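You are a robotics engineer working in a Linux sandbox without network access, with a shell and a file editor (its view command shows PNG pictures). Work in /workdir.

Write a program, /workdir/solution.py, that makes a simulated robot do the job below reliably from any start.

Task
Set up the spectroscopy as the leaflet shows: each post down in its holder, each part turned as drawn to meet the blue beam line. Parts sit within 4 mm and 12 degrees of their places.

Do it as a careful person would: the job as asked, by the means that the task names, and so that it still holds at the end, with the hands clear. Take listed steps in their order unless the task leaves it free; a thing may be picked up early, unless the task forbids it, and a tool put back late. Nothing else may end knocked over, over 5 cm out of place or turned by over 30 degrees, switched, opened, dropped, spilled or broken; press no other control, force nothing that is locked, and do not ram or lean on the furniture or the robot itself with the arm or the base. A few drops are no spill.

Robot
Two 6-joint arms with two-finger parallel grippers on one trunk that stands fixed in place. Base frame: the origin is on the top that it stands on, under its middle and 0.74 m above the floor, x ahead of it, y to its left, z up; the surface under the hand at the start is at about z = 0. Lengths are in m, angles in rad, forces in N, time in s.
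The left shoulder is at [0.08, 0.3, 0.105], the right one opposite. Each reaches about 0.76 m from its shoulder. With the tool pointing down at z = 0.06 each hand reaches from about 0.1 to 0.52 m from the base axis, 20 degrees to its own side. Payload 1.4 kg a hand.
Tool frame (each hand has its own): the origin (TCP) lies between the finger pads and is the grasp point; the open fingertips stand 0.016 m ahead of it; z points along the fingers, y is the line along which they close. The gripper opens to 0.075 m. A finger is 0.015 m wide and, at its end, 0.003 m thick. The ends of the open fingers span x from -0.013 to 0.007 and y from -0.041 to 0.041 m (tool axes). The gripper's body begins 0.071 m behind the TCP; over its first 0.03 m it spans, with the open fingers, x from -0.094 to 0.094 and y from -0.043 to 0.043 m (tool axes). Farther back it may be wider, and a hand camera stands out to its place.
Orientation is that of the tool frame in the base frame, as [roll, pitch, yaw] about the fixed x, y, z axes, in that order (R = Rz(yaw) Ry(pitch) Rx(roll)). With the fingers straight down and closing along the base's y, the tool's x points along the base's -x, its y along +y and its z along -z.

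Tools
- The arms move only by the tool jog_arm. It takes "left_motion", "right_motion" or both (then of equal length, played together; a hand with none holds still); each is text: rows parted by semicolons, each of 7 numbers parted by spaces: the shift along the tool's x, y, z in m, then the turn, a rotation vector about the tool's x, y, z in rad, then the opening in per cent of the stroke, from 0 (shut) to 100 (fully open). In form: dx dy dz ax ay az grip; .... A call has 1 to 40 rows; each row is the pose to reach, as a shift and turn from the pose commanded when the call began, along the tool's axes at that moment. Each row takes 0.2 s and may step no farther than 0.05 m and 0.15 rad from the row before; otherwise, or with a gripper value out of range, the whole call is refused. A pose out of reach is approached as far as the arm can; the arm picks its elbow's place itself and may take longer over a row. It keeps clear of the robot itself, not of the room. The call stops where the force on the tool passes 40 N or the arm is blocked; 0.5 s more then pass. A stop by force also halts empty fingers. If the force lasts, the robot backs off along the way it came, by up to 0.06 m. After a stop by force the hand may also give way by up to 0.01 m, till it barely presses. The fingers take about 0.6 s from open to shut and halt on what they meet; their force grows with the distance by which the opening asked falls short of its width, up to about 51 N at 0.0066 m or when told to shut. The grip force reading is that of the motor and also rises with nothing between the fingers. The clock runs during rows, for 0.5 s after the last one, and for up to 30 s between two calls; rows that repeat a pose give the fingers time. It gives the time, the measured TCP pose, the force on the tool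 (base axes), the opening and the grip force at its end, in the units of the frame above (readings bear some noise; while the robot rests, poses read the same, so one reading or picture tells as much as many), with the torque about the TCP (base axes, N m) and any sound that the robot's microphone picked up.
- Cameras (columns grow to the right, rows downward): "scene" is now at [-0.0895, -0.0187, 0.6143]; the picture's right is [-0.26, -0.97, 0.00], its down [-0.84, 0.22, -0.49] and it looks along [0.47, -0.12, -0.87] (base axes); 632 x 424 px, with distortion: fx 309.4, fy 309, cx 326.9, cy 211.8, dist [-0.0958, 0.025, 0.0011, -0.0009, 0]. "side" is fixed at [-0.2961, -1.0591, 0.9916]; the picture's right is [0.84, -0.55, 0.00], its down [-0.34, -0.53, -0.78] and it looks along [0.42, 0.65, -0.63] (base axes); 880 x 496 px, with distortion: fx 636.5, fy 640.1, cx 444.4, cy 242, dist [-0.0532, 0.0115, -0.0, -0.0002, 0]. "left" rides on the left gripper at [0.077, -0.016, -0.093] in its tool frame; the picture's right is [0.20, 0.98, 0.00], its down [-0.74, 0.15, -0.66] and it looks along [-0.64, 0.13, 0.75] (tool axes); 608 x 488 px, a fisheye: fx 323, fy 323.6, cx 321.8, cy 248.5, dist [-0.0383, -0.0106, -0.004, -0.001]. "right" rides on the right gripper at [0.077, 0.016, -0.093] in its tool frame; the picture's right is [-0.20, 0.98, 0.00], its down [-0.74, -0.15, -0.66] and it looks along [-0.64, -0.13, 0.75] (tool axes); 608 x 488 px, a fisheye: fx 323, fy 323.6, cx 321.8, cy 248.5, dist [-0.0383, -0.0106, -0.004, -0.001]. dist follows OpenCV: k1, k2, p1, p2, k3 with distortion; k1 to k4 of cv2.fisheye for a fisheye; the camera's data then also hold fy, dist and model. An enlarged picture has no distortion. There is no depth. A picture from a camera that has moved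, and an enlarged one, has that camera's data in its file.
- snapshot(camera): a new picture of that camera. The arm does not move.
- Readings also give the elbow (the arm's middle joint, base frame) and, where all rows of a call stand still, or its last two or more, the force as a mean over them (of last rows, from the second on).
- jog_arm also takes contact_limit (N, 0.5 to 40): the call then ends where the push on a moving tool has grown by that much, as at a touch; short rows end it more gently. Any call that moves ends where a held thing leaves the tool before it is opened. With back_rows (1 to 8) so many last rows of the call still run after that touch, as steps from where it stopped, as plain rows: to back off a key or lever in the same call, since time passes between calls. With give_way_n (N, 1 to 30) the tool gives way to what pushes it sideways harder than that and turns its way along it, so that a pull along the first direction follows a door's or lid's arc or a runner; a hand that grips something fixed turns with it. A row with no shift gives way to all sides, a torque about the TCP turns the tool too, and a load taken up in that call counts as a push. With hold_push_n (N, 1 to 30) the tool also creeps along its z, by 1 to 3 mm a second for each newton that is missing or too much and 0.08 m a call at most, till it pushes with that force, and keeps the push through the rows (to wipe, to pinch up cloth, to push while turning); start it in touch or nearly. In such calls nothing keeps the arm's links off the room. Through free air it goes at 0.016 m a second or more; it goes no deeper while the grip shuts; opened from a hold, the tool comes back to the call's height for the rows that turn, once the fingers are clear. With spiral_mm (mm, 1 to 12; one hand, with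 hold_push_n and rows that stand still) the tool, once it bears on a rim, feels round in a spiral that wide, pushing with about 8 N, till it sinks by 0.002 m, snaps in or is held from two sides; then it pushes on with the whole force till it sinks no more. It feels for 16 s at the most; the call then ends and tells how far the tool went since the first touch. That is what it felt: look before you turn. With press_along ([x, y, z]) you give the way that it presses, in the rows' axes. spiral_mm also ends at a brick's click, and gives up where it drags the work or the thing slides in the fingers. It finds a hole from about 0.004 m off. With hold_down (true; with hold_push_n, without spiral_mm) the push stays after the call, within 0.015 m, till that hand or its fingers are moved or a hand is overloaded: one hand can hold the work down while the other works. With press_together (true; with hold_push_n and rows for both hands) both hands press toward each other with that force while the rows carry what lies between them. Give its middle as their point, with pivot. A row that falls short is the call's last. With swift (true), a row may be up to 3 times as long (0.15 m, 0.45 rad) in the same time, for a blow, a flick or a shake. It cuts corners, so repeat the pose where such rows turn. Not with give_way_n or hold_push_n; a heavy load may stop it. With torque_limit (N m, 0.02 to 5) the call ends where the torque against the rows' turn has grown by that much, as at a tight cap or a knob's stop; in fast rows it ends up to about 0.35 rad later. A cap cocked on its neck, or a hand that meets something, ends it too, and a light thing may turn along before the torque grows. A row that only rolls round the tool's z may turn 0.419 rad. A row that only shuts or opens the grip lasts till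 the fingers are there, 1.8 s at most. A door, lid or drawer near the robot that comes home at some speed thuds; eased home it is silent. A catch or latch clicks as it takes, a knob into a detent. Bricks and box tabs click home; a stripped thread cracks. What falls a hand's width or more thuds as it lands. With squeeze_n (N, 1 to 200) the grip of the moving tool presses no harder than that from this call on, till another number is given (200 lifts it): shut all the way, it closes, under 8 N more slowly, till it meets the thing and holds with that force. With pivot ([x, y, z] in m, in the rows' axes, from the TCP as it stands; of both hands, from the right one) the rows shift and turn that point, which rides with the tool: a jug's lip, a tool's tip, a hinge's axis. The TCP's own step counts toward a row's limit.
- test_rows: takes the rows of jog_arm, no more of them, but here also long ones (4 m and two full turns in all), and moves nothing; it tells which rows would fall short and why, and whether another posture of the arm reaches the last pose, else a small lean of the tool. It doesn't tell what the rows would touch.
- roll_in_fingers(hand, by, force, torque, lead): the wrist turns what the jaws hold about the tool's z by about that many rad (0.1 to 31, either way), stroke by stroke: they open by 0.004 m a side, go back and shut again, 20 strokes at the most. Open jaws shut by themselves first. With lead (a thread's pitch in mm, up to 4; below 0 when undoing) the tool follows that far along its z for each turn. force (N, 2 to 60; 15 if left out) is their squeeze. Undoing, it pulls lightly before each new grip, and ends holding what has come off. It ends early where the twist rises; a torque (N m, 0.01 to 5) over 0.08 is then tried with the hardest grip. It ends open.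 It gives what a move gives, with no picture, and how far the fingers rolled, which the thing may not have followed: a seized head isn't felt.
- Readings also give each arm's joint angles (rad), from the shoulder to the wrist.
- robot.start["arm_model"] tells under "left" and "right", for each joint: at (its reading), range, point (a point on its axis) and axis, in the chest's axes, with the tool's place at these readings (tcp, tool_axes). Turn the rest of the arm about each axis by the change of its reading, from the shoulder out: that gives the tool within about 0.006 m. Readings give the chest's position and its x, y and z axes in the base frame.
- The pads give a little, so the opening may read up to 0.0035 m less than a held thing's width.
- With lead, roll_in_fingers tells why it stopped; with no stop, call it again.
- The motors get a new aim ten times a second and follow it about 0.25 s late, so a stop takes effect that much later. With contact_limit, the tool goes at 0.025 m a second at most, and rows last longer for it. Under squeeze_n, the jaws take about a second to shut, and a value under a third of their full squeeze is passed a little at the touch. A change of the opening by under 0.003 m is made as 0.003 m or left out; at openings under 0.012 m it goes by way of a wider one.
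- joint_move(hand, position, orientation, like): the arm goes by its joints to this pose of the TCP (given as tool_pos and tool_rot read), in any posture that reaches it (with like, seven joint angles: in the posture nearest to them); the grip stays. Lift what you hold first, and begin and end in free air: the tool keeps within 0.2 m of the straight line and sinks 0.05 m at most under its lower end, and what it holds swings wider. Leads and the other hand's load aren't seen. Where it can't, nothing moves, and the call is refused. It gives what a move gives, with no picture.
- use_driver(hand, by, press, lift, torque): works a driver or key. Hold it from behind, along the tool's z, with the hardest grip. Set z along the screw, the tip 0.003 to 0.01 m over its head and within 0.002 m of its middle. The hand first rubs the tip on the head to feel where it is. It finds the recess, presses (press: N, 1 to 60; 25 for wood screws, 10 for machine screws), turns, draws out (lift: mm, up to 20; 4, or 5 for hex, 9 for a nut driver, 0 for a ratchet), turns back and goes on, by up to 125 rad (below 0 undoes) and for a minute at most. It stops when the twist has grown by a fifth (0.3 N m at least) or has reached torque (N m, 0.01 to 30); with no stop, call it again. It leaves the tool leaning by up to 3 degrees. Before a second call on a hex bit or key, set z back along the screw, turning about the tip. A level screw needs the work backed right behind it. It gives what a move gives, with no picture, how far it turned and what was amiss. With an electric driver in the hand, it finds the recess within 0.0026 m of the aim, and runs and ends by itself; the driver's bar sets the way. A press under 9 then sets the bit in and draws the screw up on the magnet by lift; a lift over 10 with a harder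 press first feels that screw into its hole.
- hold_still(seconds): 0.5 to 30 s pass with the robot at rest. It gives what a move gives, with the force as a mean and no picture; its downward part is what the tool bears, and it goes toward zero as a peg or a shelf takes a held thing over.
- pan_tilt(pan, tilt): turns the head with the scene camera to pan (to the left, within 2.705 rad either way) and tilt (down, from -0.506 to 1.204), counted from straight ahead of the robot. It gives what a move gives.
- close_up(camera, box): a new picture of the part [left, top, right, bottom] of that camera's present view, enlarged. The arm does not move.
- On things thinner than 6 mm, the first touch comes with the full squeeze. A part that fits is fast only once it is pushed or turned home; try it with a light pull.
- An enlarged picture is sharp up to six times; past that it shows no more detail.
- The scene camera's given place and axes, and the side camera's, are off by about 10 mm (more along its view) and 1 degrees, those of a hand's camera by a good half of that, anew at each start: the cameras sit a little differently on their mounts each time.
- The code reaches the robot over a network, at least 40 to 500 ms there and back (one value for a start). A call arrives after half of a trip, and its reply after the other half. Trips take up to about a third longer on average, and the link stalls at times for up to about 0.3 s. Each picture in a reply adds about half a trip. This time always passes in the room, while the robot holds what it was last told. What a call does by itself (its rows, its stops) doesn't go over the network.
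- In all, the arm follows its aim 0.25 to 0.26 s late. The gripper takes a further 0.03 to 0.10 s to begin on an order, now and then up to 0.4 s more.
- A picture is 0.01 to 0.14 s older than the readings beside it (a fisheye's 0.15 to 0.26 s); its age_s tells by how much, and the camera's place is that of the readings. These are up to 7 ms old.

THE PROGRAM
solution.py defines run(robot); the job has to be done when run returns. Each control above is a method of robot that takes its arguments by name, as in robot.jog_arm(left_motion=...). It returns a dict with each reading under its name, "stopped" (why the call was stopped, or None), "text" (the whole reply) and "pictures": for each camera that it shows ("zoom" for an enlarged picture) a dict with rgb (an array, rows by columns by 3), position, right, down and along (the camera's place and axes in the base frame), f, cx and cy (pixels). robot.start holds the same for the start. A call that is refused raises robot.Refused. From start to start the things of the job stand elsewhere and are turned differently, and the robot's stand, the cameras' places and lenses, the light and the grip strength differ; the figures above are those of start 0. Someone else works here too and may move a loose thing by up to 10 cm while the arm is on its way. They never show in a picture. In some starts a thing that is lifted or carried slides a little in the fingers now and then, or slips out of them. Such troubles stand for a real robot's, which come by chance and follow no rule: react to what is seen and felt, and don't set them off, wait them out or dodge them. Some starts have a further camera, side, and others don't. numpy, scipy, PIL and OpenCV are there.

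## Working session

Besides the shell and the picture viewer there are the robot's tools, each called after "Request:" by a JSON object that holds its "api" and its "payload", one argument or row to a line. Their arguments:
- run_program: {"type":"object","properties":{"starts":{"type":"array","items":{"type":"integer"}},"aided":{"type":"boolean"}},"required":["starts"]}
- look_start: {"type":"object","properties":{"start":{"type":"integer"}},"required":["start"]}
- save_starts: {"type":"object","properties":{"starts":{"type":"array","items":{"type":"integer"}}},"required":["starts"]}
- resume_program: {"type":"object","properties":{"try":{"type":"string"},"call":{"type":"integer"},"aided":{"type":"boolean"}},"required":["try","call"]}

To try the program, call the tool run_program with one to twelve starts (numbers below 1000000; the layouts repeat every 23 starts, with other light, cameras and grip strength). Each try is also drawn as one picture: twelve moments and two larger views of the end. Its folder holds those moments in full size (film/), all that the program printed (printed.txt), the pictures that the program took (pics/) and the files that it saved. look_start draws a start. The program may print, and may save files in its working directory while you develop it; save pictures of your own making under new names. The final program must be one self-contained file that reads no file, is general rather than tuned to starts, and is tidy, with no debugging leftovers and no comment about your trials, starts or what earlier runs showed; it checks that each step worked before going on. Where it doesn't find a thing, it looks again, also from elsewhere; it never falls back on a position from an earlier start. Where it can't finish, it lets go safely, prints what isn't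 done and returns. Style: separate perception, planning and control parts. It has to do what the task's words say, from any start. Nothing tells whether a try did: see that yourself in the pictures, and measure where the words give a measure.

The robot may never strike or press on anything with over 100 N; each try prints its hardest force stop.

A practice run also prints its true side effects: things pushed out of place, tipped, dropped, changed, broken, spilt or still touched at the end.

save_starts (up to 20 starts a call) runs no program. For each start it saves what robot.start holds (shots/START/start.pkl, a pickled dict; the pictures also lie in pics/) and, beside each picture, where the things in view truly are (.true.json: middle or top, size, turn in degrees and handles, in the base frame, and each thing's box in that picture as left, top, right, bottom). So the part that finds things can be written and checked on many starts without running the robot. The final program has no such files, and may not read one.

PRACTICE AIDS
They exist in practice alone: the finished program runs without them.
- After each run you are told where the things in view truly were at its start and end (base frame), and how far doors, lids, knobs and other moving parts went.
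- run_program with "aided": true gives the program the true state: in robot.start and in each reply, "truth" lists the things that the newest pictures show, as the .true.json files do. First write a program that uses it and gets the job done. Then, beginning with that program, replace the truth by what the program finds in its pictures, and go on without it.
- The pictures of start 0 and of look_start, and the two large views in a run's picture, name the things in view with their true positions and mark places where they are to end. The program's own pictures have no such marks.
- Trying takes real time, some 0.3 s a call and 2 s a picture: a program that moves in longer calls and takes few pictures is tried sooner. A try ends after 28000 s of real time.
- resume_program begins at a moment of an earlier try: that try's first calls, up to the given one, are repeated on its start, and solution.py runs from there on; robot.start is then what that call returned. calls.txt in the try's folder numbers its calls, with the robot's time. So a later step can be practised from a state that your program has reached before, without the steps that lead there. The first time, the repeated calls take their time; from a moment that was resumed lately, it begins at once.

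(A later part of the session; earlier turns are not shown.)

```bash
cd /workdir; cmp solution.py built_034.py && echo same; wc -l solution.py; ls
```

```text
same
2993 solution.py
built.py
built_034.py
dev
env.sh
pics
runs
shots
solution.py
src
src_bak10
src_bak11
src_bak12
src_bak13
src_bak14
src_bak7
src_bak8
src_bak9
src_old
start0
```

Request:
{"api": "run_program", "payload": {
  "starts": [173,174,175,178,179,180,181,182]
}}

```text
start 173: the program ran to its end; ended at 2499 s after 1429 calls; force stops 0; side effects: none; picture: runs/037_start173/film.png
truly, at the start (base frame, m): spectroscopy breadboard middle [0.33, -0.04, 0.028], turned -90.0 degrees; cell cradle middle [0.513, 0.311, 0.036], turned 105.0 degrees; red mirror middle [0.095, 0.111, 0.022], turned 160.0 degrees; cube table middle [0.254, 0.366, 0.035], turned 159.0 degrees; red mirror middle [0.48, -0.178, 0.026], turned 159.0 degrees; green detector middle [0.198, -0.468, 0.053], turned 169.0 degrees; blue collimator middle [0.269, 0.166, 0.046], turned -37.0 degrees; gold waveplate middle [0.171, 0.217, 0.048], turned 15.0 degrees; black iris middle [0.501, -0.314, 0.051], turned 90.0 degrees; red mirror middle [0.458, -0.454, 0.022], turned 154.0 degrees; polarising cube middle [0.596, -0.337, 0.01], turned 106.0 degrees; vapour cell middle [0.113, -0.128, 0.013], turned 47.0 degrees; heater jacket middle [0.334, -0.462, 0.016], turned 128.0 degrees; optics stand middle [0.375, 0.235, 0.013], turned -90.0 degrees; cell rest middle [0.29, -0.325, 0.007], turned -90.0 degrees; optics stand middle [0.408, -0.317, 0.013], turned -90.0 degrees
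truly, at the end (base frame, m): spectroscopy breadboard middle [0.33, -0.04, 0.028], turned -90.0 degrees; cell cradle middle [0.402, 0.002, 0.061], turned 90.0 degrees; red mirror middle [0.402, 0.093, 0.074], turned 1.0 degrees; cube table middle [0.402, -0.082, 0.061], turned 98.0 degrees; red mirror middle [0.239, -0.165, 0.074], turned 136.0 degrees; green detector middle [0.332, -0.082, 0.078], turned 90.0 degrees; blue collimator middle [0.258, 0.079, 0.072], turned 0.0 degrees; gold waveplate middle [0.258, -0.002, 0.074], turned 0.0 degrees; black iris middle [0.258, -0.078, 0.076], turned -179.0 degrees; red mirror middle [0.422, -0.165, 0.074], turned -134.0 degrees; polarising cube middle [0.402, -0.082, 0.101], turned 98.0 degrees; vapour cell middle [0.403, 0.002, 0.103], turned 91.0 degrees; heater jacket middle [0.403, 0.003, 0.104], turned -90.0 degrees; optics stand middle [0.375, 0.235, 0.013], turned -90.0 degrees; cell rest middle [0.29, -0.325, 0.007], turned -90.0 degrees; optics stand middle [0.408, -0.317, 0.013], turned -90.0 degrees
the hand was held up on its way to the mirror
the cube is not where it was
the cube lies differently than planned for
there is no room for the fingers at the cube
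there is no room for the fingers at the cube
the cube slipped out of the fingers
the collimator slipped out of the fingers
the collimator slipped out of the fingers
All parts are set up.

start 174: the program ran to its end; ended at 1251 s after 784 calls; force stops 0; side effects: none; picture: runs/037_start174/film.png
truly, at the start (base frame, m): spectroscopy breadboard middle [0.31, -0.243, 0.028], turned -92.0 degrees; cell cradle middle [0.204, 0.074, 0.036], turned 127.0 degrees; red mirror middle [0.478, 0.182, 0.022], turned 94.0 degrees; cube table middle [0.49, 0.076, 0.035], turned 145.0 degrees; red mirror middle [0.161, -0.575, 0.022], turned -3.0 degrees; green detector middle [0.55, -0.637, 0.053], turned 15.0 degrees; blue collimator middle [0.083, -0.104, 0.046], turned -100.0 degrees; gold waveplate middle [0.437, -0.053, 0.048], turned 104.0 degrees; black iris middle [0.151, -0.413, 0.051], turned -33.0 degrees; red mirror middle [0.334, -0.383, 0.046], turned -179.0 degrees; polarising cube middle [0.301, -0.639, 0.01], turned -2.0 degrees; vapour cell middle [0.516, -0.549, 0.013], turned 94.0 degrees; heater jacket middle [0.381, -0.672, 0.016], turned -30.0 degrees; spectroscopy leaflet middle [0.611, -0.201, 0.133], turned -95.0 degrees; optics stand middle [0.408, -0.517, 0.013], turned -90.0 degrees; optics stand middle [0.375, 0.035, 0.013], turned -90.0 degrees
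truly, at the end (base frame, m): spectroscopy breadboard middle [0.31, -0.243, 0.028], turned -92.0 degrees; cell cradle middle [0.383, -0.203, 0.061], turned 88.0 degrees; red mirror middle [0.215, -0.366, 0.074], turned 133.0 degrees; cube table middle [0.381, -0.287, 0.061], turned 89.0 degrees; red mirror middle [0.399, -0.371, 0.074], turned -136.0 degrees; green detector middle [0.311, -0.285, 0.078], turned 89.0 degrees; blue collimator middle [0.242, -0.122, 0.072], turned -1.0 degrees; gold waveplate middle [0.239, -0.203, 0.074], turned 178.0 degrees; black iris middle [0.237, -0.279, 0.076], turned -1.0 degrees; red mirror middle [0.386, -0.112, 0.074], turned -1.0 degrees; polarising cube middle [0.381, -0.287, 0.101], turned 88.0 degrees; vapour cell middle [0.383, -0.203, 0.103], turned -92.0 degrees; heater jacket middle [0.383, -0.204, 0.104], turned 88.0 degrees
the mirror is not where it was
All parts are set up.

start 175: the program ran to its end; ended at 1631 s after 997 calls; force stops 0; side effects: none; picture: runs/037_start175/film.png
truly, at the start (base frame, m): spectroscopy breadboard middle [0.243, 0.077, 0.028], turned -91.0 degrees; cell cradle middle [0.214, 0.324, 0.036], turned -160.0 degrees; red mirror middle [0.592, 0.344, 0.022], turned -11.0 degrees; cube table middle [0.38, 0.488, 0.035], turned 96.0 degrees; red mirror middle [0.198, -0.253, 0.022], turned -30.0 degrees; green detector middle [0.324, -0.436, 0.053], turned 8.0 degrees; blue collimator middle [0.268, 0.459, 0.046], turned -103.0 degrees; gold waveplate middle [0.406, 0.158, 0.048], turned 106.0 degrees; black iris middle [0.433, -0.352, 0.051], turned 161.0 degrees; red mirror middle [0.54, -0.246, 0.026], turned 64.0 degrees; polarising cube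 middle [0.416, -0.066, 0.01], turned -3.0 degrees; vapour cell middle [0.434, 0.042, 0.013], turned 85.0 degrees; heater jacket middle [0.207, -0.131, 0.016], turned 150.0 degrees; optics stand middle [0.375, 0.335, 0.013], turned -90.0 degrees; optics stand middle [0.408, -0.217, 0.013], turned -90.0 degrees; cell rest middle [0.29, -0.225, 0.007], turned -90.0 degrees
truly, at the end (base frame, m): spectroscopy breadboard middle [0.243, 0.077, 0.028], turned -91.0 degrees; cell cradle middle [0.315, 0.118, 0.061], turned -88.0 degrees; red mirror middle [0.149, -0.047, 0.074], turned 134.0 degrees; cube table middle [0.314, 0.034, 0.061], turned -1.0 degrees; red mirror middle [0.316, 0.209, 0.074], turned -1.0 degrees; green detector middle [0.244, 0.035, 0.078], turned 90.0 degrees; blue collimator middle [0.172, 0.197, 0.072], turned 0.0 degrees; gold waveplate middle [0.171, 0.116, 0.074], turned 179.0 degrees; black iris middle [0.17, 0.04, 0.076], turned 179.0 degrees; red mirror middle [0.333, -0.049, 0.074], turned -136.0 degrees; polarising cube middle [0.314, 0.034, 0.101], turned -91.0 degrees; vapour cell middle [0.316, 0.118, 0.102], turned 91.0 degrees; heater jacket middle [0.316, 0.119, 0.103], turned 91.0 degrees; optics stand middle [0.375, 0.335, 0.013], turned -90.0 degrees; cell rest middle [0.29, -0.225, 0.007], turned -90.0 degrees; optics stand middle [0.408, -0.217, 0.013], turned -90.0 degrees
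the cradle is not where it was
there is no room for the fingers at the cube
the mirror slipped out of the fingers
the collimator slipped out of the fingers
All parts are set up.

start 178: the program ran to its end; ended at 1257 s after 765 calls; force stops 0; side effects: none; picture: runs/037_start178/film.png
truly, at the start (base frame, m): spectroscopy breadboard middle [0.303, -0.183, 0.028], turned 6.0 degrees; cell cradle middle [0.174, -0.008, 0.036], turned -179.0 degrees; red mirror middle [0.342, 0.166, 0.022], turned -33.0 degrees; cube table middle [0.427, 0.155, 0.035], turned -70.0 degrees; red mirror middle [0.124, -0.491, 0.022], turned 25.0 degrees; green detector middle [0.16, -0.357, 0.053], turned -25.0 degrees; blue collimator middle [0.2, 0.128, 0.046], turned -28.0 degrees; gold waveplate middle [0.561, -0.067, 0.048], turned 62.0 degrees; black iris middle [0.23, -0.518, 0.051], turned 37.0 degrees; red mirror middle [0.256, -0.627, 0.022], turned 8.0 degrees; polarising cube middle [0.425, -0.657, 0.01], turned 68.0 degrees; vapour cell middle [0.299, -0.36, 0.013], turned 8.0 degrees; heater jacket middle [0.541, -0.619, 0.016], turned -169.0 degrees; spectroscopy leaflet middle [0.611, -0.328, 0.133], turned -95.0 degrees; optics stand middle [0.408, -0.517, 0.013], turned -90.0 degrees; cell rest middle [0.29, -0.525, 0.007], turned -90.0 degrees
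truly, at the end (base frame, m): spectroscopy breadboard middle [0.303, -0.183, 0.028], turned 6.0 degrees; cell cradle middle [0.253, -0.116, 0.061], turned -174.0 degrees; red mirror middle [0.162, -0.126, 0.074], turned 96.0 degrees; cube table middle [0.337, -0.107, 0.061], turned -83.0 degrees; red mirror middle [0.416, -0.078, 0.074], turned -38.0 degrees; green detector middle [0.345, -0.176, 0.078], turned -174.0 degrees; blue collimator middle [0.193, -0.268, 0.072], turned 97.0 degrees; gold waveplate middle [0.273, -0.259, 0.074], turned 96.0 degrees; black iris middle [0.349, -0.25, 0.076], turned 96.0 degrees; red mirror middle [0.438, -0.26, 0.074], turned -128.0 degrees; polarising cube middle [0.337, -0.107, 0.101], turned -173.0 degrees; vapour cell middle [0.254, -0.116, 0.101], turned 6.0 degrees; heater jacket middle [0.254, -0.117, 0.103], turned -174.0 degrees
the mirror lies differently than planned for
there is no room for the fingers at the cube
All parts are set up.

start 179: the program ran to its end; ended at 1420 s after 839 calls; force stops 0; side effects: none; picture: runs/037_start179/film.png
truly, at the start (base frame, m): spectroscopy breadboard middle [0.372, 0.256, 0.028], turned -90.0 degrees; cell cradle middle [0.588, 0.546, 0.036], turned 3.0 degrees; red mirror middle [0.435, 0.671, 0.022], turned -171.0 degrees; cube table middle [0.207, 0.178, 0.035], turned -153.0 degrees; red mirror middle [0.357, -0.144, 0.022], turned -50.0 degrees; green detector middle [0.443, 0.053, 0.053], turned -32.0 degrees; blue collimator middle [0.149, 0.573, 0.046], turned 81.0 degrees; gold waveplate middle [0.451, 0.452, 0.048], turned 130.0 degrees; black iris middle [0.292, 0.06, 0.051], turned 131.0 degrees; red mirror middle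 [0.119, 0.03, 0.022], turned -61.0 degrees; polarising cube middle [0.103, -0.107, 0.01], turned -138.0 degrees; vapour cell middle [0.28, -0.039, 0.02], turned -99.0 degrees; heater jacket middle [0.141, -0.229, 0.016], turned 147.0 degrees; spectroscopy leaflet middle [0.619, 0.288, 0.133], turned -91.0 degrees; optics stand middle [0.375, 0.535, 0.013], turned -90.0 degrees; optics stand middle [0.408, -0.017, 0.013], turned -90.0 degrees
truly, at the end (base frame, m): spectroscopy breadboard middle [0.372, 0.256, 0.028], turned -90.0 degrees; cell cradle middle [0.444, 0.298, 0.061], turned 91.0 degrees; red mirror middle [0.28, 0.131, 0.074], turned 135.0 degrees; cube table middle [0.444, 0.214, 0.061], turned 180.0 degrees; red mirror middle [0.444, 0.389, 0.074], turned 0.0 degrees; green detector middle [0.374, 0.214, 0.078], turned 89.0 degrees; blue collimator middle [0.3, 0.375, 0.072], turned 0.0 degrees; gold waveplate middle [0.3, 0.294, 0.074], turned 180.0 degrees; black iris middle [0.3, 0.218, 0.076], turned -180.0 degrees; red mirror middle [0.464, 0.131, 0.074], turned -135.0 degrees; polarising cube middle [0.444, 0.214, 0.101], turned -90.0 degrees; vapour cell middle [0.443, 0.298, 0.102], turned -89.0 degrees; heater jacket middle [0.443, 0.298, 0.103], turned -88.0 degrees
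the mirror is not where it was
All parts are set up.

start 180: the program ran to its end; ended at 3675 s after 1791 calls; force stops 0; side effects: none; picture: runs/037_start180/film.png
truly, at the start (base frame, m): spectroscopy breadboard middle [0.265, -0.086, 0.028], turned -89.0 degrees; cell cradle middle [0.405, 0.185, 0.04], turned -90.0 degrees; red mirror middle [0.519, 0.277, 0.022], turned 108.0 degrees; cube table middle [0.125, 0.115, 0.035], turned -164.0 degrees; red mirror middle [0.456, -0.518, 0.022], turned -114.0 degrees; green detector middle [0.094, -0.443, 0.053], turned -146.0 degrees; blue collimator middle [0.139, 0.201, 0.046], turned 105.0 degrees; gold waveplate middle [0.238, 0.315, 0.048], turned 52.0 degrees; black iris middle [0.226, -0.302, 0.051], turned 7.0 degrees; red mirror middle [0.4, -0.409, 0.053], turned -90.0 degrees; polarising cube middle [0.422, -0.27, 0.01], turned 51.0 degrees; vapour cell middle [0.173, -0.485, 0.013], turned 166.0 degrees; heater jacket middle [0.567, -0.288, 0.016], turned 124.0 degrees; optics stand middle [0.358, -0.368, 0.013], turned -90.0 degrees; optics stand middle [0.325, 0.185, 0.013], turned -90.0 degrees; cell rest middle [0.24, -0.375, 0.007], turned -90.0 degrees
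truly, at the end (base frame, m): spectroscopy breadboard middle [0.265, -0.086, 0.028], turned -89.0 degrees; cell cradle middle [0.337, -0.043, 0.061], turned 91.0 degrees; red mirror middle [0.512, 0.374, 0.022], turned 136.0 degrees; cube table middle [0.338, -0.127, 0.061], turned -88.0 degrees; red mirror middle [0.335, 0.048, 0.074], turned 1.0 degrees; green detector middle [0.269, -0.128, 0.078], turned 91.0 degrees; blue collimator middle [0.192, 0.032, 0.072], turned 1.0 degrees; gold waveplate middle [0.193, -0.049, 0.074], turned 1.0 degrees; black iris middle [0.194, -0.125, 0.076], turned 1.0 degrees; red mirror middle [0.359, -0.209, 0.074], turned -134.0 degrees; polarising cube middle [0.338, -0.127, 0.101], turned 92.0 degrees; vapour cell middle [0.338, -0.043, 0.102], turned -89.0 degrees; heater jacket middle [0.338, -0.043, 0.103], turned -89.0 degrees; optics stand middle [0.361, -0.371, 0.013], turned -93.0 degrees
the mirror slipped out of the fingers
the mirror is not where it was
the cell slipped out of the fingers
the place is out of reach with the collimator as it is held
Not done: front mirror

start 181: the program ran to its end; ended at 1314 s after 729 calls; force stops 0; side effects: none; picture: runs/037_start181/film.png
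truly, at the start (base frame, m): spectroscopy breadboard middle [0.304, 0.15, 0.028], turned -129.0 degrees; cell cradle middle [0.192, 0.482, 0.036], turned -74.0 degrees; red mirror middle [0.472, 0.481, 0.052], turned 4.0 degrees; cube table middle [0.644, 0.41, 0.035], turned 162.0 degrees; red mirror middle [0.391, -0.264, 0.022], turned 159.0 degrees; green detector middle [0.55, -0.123, 0.053], turned 1.0 degrees; blue collimator middle [0.312, 0.542, 0.046], turned 179.0 degrees; gold waveplate middle [0.182, 0.398, 0.048], turned -29.0 degrees; black iris middle [0.198, -0.282, 0.051], turned -88.0 degrees; red mirror middle [0.56, -0.247, 0.022], turned -20.0 degrees; polarising cube middle [0.126, -0.069, 0.01], turned 41.0 degrees; vapour cell middle [0.155, -0.179, 0.013], turned 140.0 degrees; heater jacket middle [0.305, -0.225, 0.016], turned 0.0 degrees; optics stand middle [0.408, -0.117, 0.013], turned -90.0 degrees; optics stand middle [0.375, 0.435, 0.013], turned -90.0 degrees; cell rest middle [0.29, -0.125, 0.007], turned -90.0 degrees
truly, at the end (base frame, m): spectroscopy breadboard middle [0.304, 0.15, 0.028], turned -129.0 degrees; cell cradle middle [0.387, 0.137, 0.061], turned 50.0 degrees; red mirror middle [0.444, 0.208, 0.074], turned -38.0 degrees; cube table middle [0.334, 0.072, 0.061], turned -130.0 degrees; red mirror middle [0.154, 0.111, 0.074], turned 96.0 degrees; green detector middle [0.28, 0.116, 0.078], turned 51.0 degrees; blue collimator middle [0.323, 0.288, 0.072], turned -40.0 degrees; gold waveplate middle [0.272, 0.225, 0.074], turned -39.0 degrees; black iris middle [0.224, 0.166, 0.076], turned -39.0 degrees; red mirror middle [0.297, -0.005, 0.074], turned -174.0 degrees; polarising cube middle [0.334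, 0.072, 0.101], turned 51.0 degrees; vapour cell middle [0.387, 0.138, 0.102], turned -130.0 degrees; heater jacket middle [0.387, 0.138, 0.103], turned 50.0 degrees
the mirror lies differently than planned for
All parts are set up.

start 182: the program ran to its end; ended at 1308 s after 721 calls; force stops 0; side effects: none; picture: runs/037_start182/film.png
truly, at the start (base frame, m): spectroscopy breadboard middle [0.253, -0.109, 0.028], turned -88.0 degrees; cell cradle middle [0.466, 0.242, 0.036], turned 94.0 degrees; red mirror middle [0.211, 0.363, 0.022], turned -153.0 degrees; cube table middle [0.042, 0.152, 0.035], turned -128.0 degrees; red mirror middle [0.397, -0.308, 0.053], turned -93.0 degrees; green detector middle [0.423, -0.528, 0.053], turned -86.0 degrees; blue collimator middle [0.322, 0.099, 0.046], turned -9.0 degrees; gold waveplate middle [0.084, -0.005, 0.048], turned 47.0 degrees; black iris middle [0.151, -0.376, 0.051], turned -90.0 degrees; red mirror middle [0.495, -0.352, 0.022], turned 136.0 degrees; polarising cube middle [0.36, -0.495, 0.01], turned -28.0 degrees; vapour cell middle [0.258, -0.492, 0.013], turned -91.0 degrees; heater jacket middle [0.175, -0.456, 0.016], turned -60.0 degrees; optics stand middle [0.325, 0.185, 0.013], turned -90.0 degrees; cell rest middle [0.24, -0.375, 0.007], turned -90.0 degrees; optics stand middle [0.352, -0.349, 0.013], turned -93.0 degrees
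truly, at the end (base frame, m): spectroscopy breadboard middle [0.253, -0.109, 0.028], turned -89.0 degrees; cell cradle middle [0.324, -0.066, 0.061], turned 92.0 degrees; red mirror middle [0.348, -0.232, 0.074], turned -133.0 degrees; cube table middle [0.326, -0.149, 0.061], turned -89.0 degrees; red mirror middle [0.322, 0.026, 0.074], turned 1.0 degrees; green detector middle [0.257, -0.151, 0.078], turned 92.0 degrees; blue collimator middle [0.178, 0.008, 0.072], turned 1.0 degrees; gold waveplate middle [0.18, -0.073, 0.074], turned 1.0 degrees; black iris middle [0.182, -0.149, 0.076], turned 1.0 degrees; red mirror middle [0.165, -0.237, 0.074], turned 136.0 degrees; polarising cube middle [0.327, -0.149, 0.101], turned 91.0 degrees; vapour cell middle [0.325, -0.065, 0.102], turned 91.0 degrees; heater jacket middle [0.325, -0.066, 0.103], turned 92.0 degrees; optics stand middle [0.352, -0.349, 0.013], turned -93.0 degrees; cell rest middle [0.24, -0.375, 0.007], turned -90.0 degrees; optics stand middle [0.325, 0.185, 0.013], turned -90.0 degrees
the mirror lies differently than planned for
All parts are set up.
```

View /workdir/runs/037_start180/film.png

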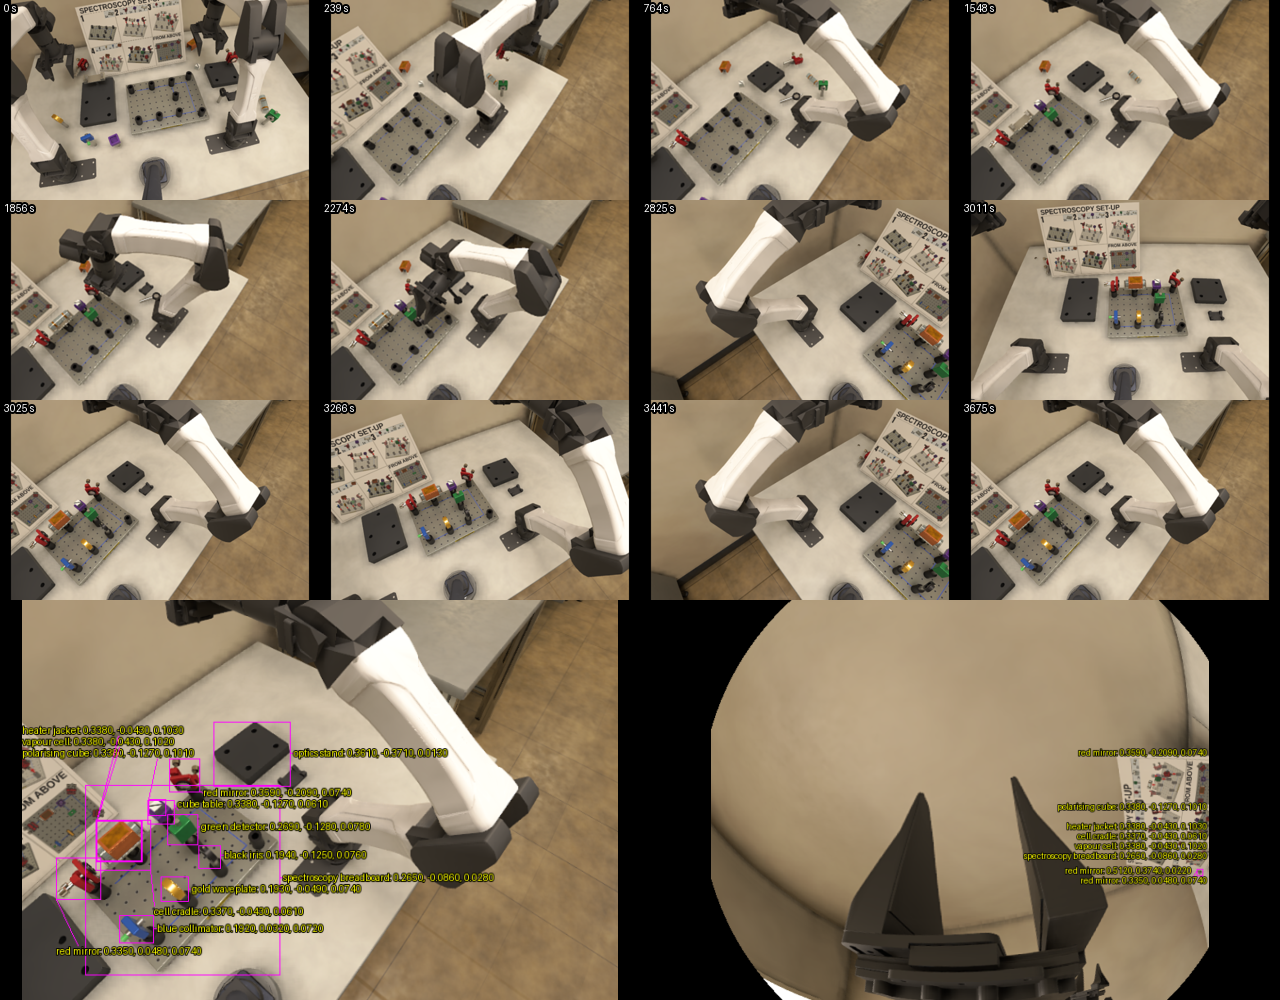

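```bash
cd /workdir; ls runs/037_start180 runs/037_start180/film | head -40; ls runs/037_start180/pics | wc -l; cat runs/037_start180/printed.txt; head -5 runs/037_start180/calls.txt; wc -l src/*.py
```

```text
runs/037_start180:
calls.txt
film
film.png
pics
printed.txt
solution.py

runs/037_start180/film:
00_0s.png
01_239s.png
02_764s.png
03_1548s.png
04_1856s.png
05_2274s.png
06_2825s.png
07_3011s.png
08_3025s.png
09_3266s.png
10_3441s.png
11_3675s.png
1060
the mirror slipped out of the fingers
the mirror is not where it was
the cell slipped out of the fingers
the place is out of reach with the collimator as it is held
Not done: front mirror
1 5.3 s jog_arm
2 10.5 s jog_arm
3 11.9 s pan_tilt
4 12.2 s snapshot
5 12.6 s close_up
   209 src/arm.py
    87 src/body.py
   115 src/calib.py
   149 src/fit.py
   131 src/geom.py
    43 src/goals.py
   259 src/hands.py
   178 src/job.py
    70 src/kin.py
   198 src/parts.py
   308 src/plan.py
   320 src/scout.py
   102 src/search.py
   181 src/shape.py
   152 src/space.py
   175 src/view.py
   338 src/world.py
  3015 total
```

```bash
cd /workdir; python3 -c "
from PIL import Image
ims=[Image.open('runs/037_start180/film/'+n).convert('RGB') for n in ['00_0s.png','06_2825s.png','07_3011s.png','10_3441s.png']]
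print([i.size for i in ims])
w,h=ims[0].size
o=Image.new('RGB',(2*w,2*h))
for k,i in enumerate(ims): o.paste(i,((k%2)*w,(k//2)*h))
o.save('pics/a.png')
"; cat src/job.py
```

```text
[(640, 400), (640, 400), (640, 400), (640, 400)]
from hands import *
#--
# ======================================================================
# The job
# ======================================================================

TRIES_BY_ROUND = (16, 24, 32)
EASY, HARD = 13.0, 26.0


def distance_to(points, point):
    """Distance from a point to the nearest of the points, seen from above."""
    return np.linalg.norm((np.array(points) - point)[:, :2], axis=1).min()


class Job:
    def __init__(self, robot):
        self.scout = Scout(robot)
        self.world, self.arms, self.hands = self.scout.world, self.scout.arms, Hands(self.scout)
        self.accepted, self.awkward, self.shunned = set(), set(), []
        self.tries, self.most_tries = dict.fromkeys(STEPS, 0), 0

    def is_done(self, name):
        """Whether a step is met. Once it was, or after many tries, the task's own limits are enough."""
        lenient = name in self.accepted or self.tries[name] > 5
        return part_of(self.world, name, 1.5 if lenient else 1.0) is not None

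    def planner(self, part, ignored=()):
        shunned = [entry for kind, *entry in self.shunned if kind is part.kind]
        grasps = grasps_of(part.kind, MANY_DIRECTIONS if part.kind in self.awkward else FEW_DIRECTIONS)
        return Planner(self.world, self.arms, self.scout.space, part, grasps, shunned, ignored)

    def spare_parts(self, name):
        """The parts that no other step has taken."""
        taken = [part_of(self.world, other, 1.5) for other in STEPS if other != name]
        return [part for part in self.world.parts if part not in taken]

    def plan(self, name):
        """The cost of a step, the part to take for it, and that part's transfers.

        A kind of part that proves awkward is given a finer choice of grasps from then on."""
        parts = [part for part in self.spare_parts(name) if part.kind is STEPS[name][0]]
        goals, best = goals_of(self.world, name), (np.inf, None, [])
        planners = [self.planner(part) for part in [part for part in parts if part.held] or parts]
        for thorough, planner in [(thorough, planner) for thorough in (False, True) for planner in planners]:
            if not thorough or best[0] > EASY:
                cost, transfers = planner.plan(goals, thorough)
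                best = min(best, (cost, planner.part, transfers), key=lambda plan: plan[0])
        trace('plan', name, best)
        if best[0] > HARD and parts and STEPS[name][0] not in self.awkward:
            self.awkward.add(STEPS[name][0])
            return self.plan(name)
        return best

    def plan_aside(self, part, points):
        """A plan for leaving a part somewhere else, well away from the points."""
        planner = self.planner(part)
        places = [place for place in planner.spare_places() if distance_to(points, place.pose[:3, 3]) > 0.15]
        transfers = planner.leave(places)
        return sum(transfer.cost for transfer in transfers) if transfers else np.inf, part, transfers

    def plan_room(self, name):
        """A plan for moving aside a part that is in the way of a step, a loose one if that will do."""
        spare, goals = self.spare_parts(name), goals_of(self.world, name)
        for others in (spare, self.world.parts):
            for part in (part for part in spare if part.kind is STEPS[name][0]):
                ends = [part.centre, goals[0].pose[:3, 3]]
                near = sorted((other for other in others if other is not part and other not in goals[0].carriers
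                               and distance_to(ends, other.centre) < 0.14),
                              key=lambda other: distance_to(ends, other.centre))[:4]
                for group in [[other] for other in near] + [near[:count] for count in range(2, len(near) + 1)]:
                    for other in group if self.planner(part, group).plan(goals, True)[1] else ():
                        if (plan := self.plan_aside(other, ends))[2]:
                            trace('plan', 'room for ' + name, plan)
                            return plan
        return np.inf, None, []

    def forestall(self):
        """Moves aside, while there is room, any part that those set up before it would hem in."""
        world, seats = self.world, [holder.centre for holder in self.world.holders]
        for part in [part for part in world.parts if distance_to(seats, part.centre) < 0.14]:
            last = max(number for number, step in enumerate(STEPS.values()) if step[0] is part.kind)
            world.foreseen = [Thing(kind.shape, goals_of(world, name)[0].pose)
                              for name, (kind, _, _) in list(STEPS.items())[:last] if kind.has_post]
            later, world.foreseen = self.planner(part).cost_of_picking(), []
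            if later > 7 and part in world.parts:
                cost, _, transfers = self.plan_aside(part, seats)
                trace('plan', 'early %s, later %.1f, now' % (part.kind.name, later), (cost, part, transfers))
                if later > cost + 3:
                    self.attempt(part, transfers[0])
                    self.set_down()

    def attempt(self, part, transfer):
        """Makes a transfer, and puts right what is known of the table if it fails."""
        try:
            self.hands.carry_out(part, transfer)
        except Trouble as trouble:
            print(trouble)
            arm = transfer.arm
            tool = transfer.target.pose @ inverse(arm.hold) if arm.held else part.pose @ transfer.grasp.tool
            self.shunned.append((part.kind, arm, tool, trouble.cost))
            if isinstance(trouble, Lost):
                self.scout.find_again(trouble.part)
            if isinstance(trouble, BoardInDoubt):
                self.scout.find_board_again()

    def set_down(self):
        """Frees the hands: what they hold goes back to where it came from, or to any free place."""
        for arm in self.arms:
            for _ in range(5):
                if arm.held:
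                    planner, source = self.planner(arm.held), self.hands.source
                    blindly = Transfer(arm, arm.grasp, None, source, [arm.hold_width + 10 * MM] * 2)
                    self.attempt(arm.held, (planner.leave([source] + planner.spare_places()) or [blindly])[0])

    def do_step(self, name, limit):
        """Works at a step for as long as there is a plan for it that costs less than the limit."""
        failures, self.scout.board_confirmed = 0, False
        while not self.is_done(name) and goals_of(self.world, name) and self.tries[name] < self.most_tries:
            cost, part, transfers = self.plan(name)
            holding = any(arm.held for arm in self.arms)
            if not transfers and not holding and limit == np.inf:
                cost, part, transfers = self.plan_room(name)
            if not holding and not cost < limit:
                break
            self.tries[name] += 1
            if transfers:
                self.attempt(part, transfers[0])
            failures = failures + 1 if any(arm.held for arm in self.arms) else 0
            if failures > 3 or not transfers or part.kind is not STEPS[name][0]:
                self.set_down()
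        self.set_down()
        if self.is_done(name):
            self.accepted.add(name)

    def do_stage(self, names):
        """Does the steps of one of the leaflet's pictures. A hard one waits till the others have made room."""
        for limit, doubting in ((EASY + 6, False), (100.0, True), (np.inf, False), (np.inf, True), (np.inf, False)):
            for name in names:
                try:
                    self.do_step(name, limit)
                    if doubting and not self.is_done(name) and goals_of(self.world, name):
                        self.scout.look_again([part for part in self.spare_parts(name) if part.kind is STEPS[name][0]],
                                              limit == np.inf)
                        self.do_step(name, limit)
                except Trouble as trouble:
                    print(trouble)
                    self.tries[name] += 1

    def run(self):
        self.scout.survey()
        self.forestall()
        for most_tries in TRIES_BY_ROUND:
            self.most_tries = most_tries
            for names in STAGES:
                self.do_stage(names)
            self.scout.review()
            if all(map(self.is_done, STEPS)):
                break

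    def finish(self):
        """Lets go of everything and takes the hands clear."""
        if self.world.plate:
            self.set_down()
        for arm in self.arms:
            self.scout.park(arm)


def run(robot):
    job = Job(robot)
    for phase in (job.run, job.finish):
        try:
            phase()
        except Exception as error:
            trace('error')
            print(f"Could not go on: {error}")
    undone = [name for name in STEPS if job.world.plate is None or not job.is_done(name)]
    print("Not done: " + ", ".join(undone) if undone else "All parts are set up.")
```

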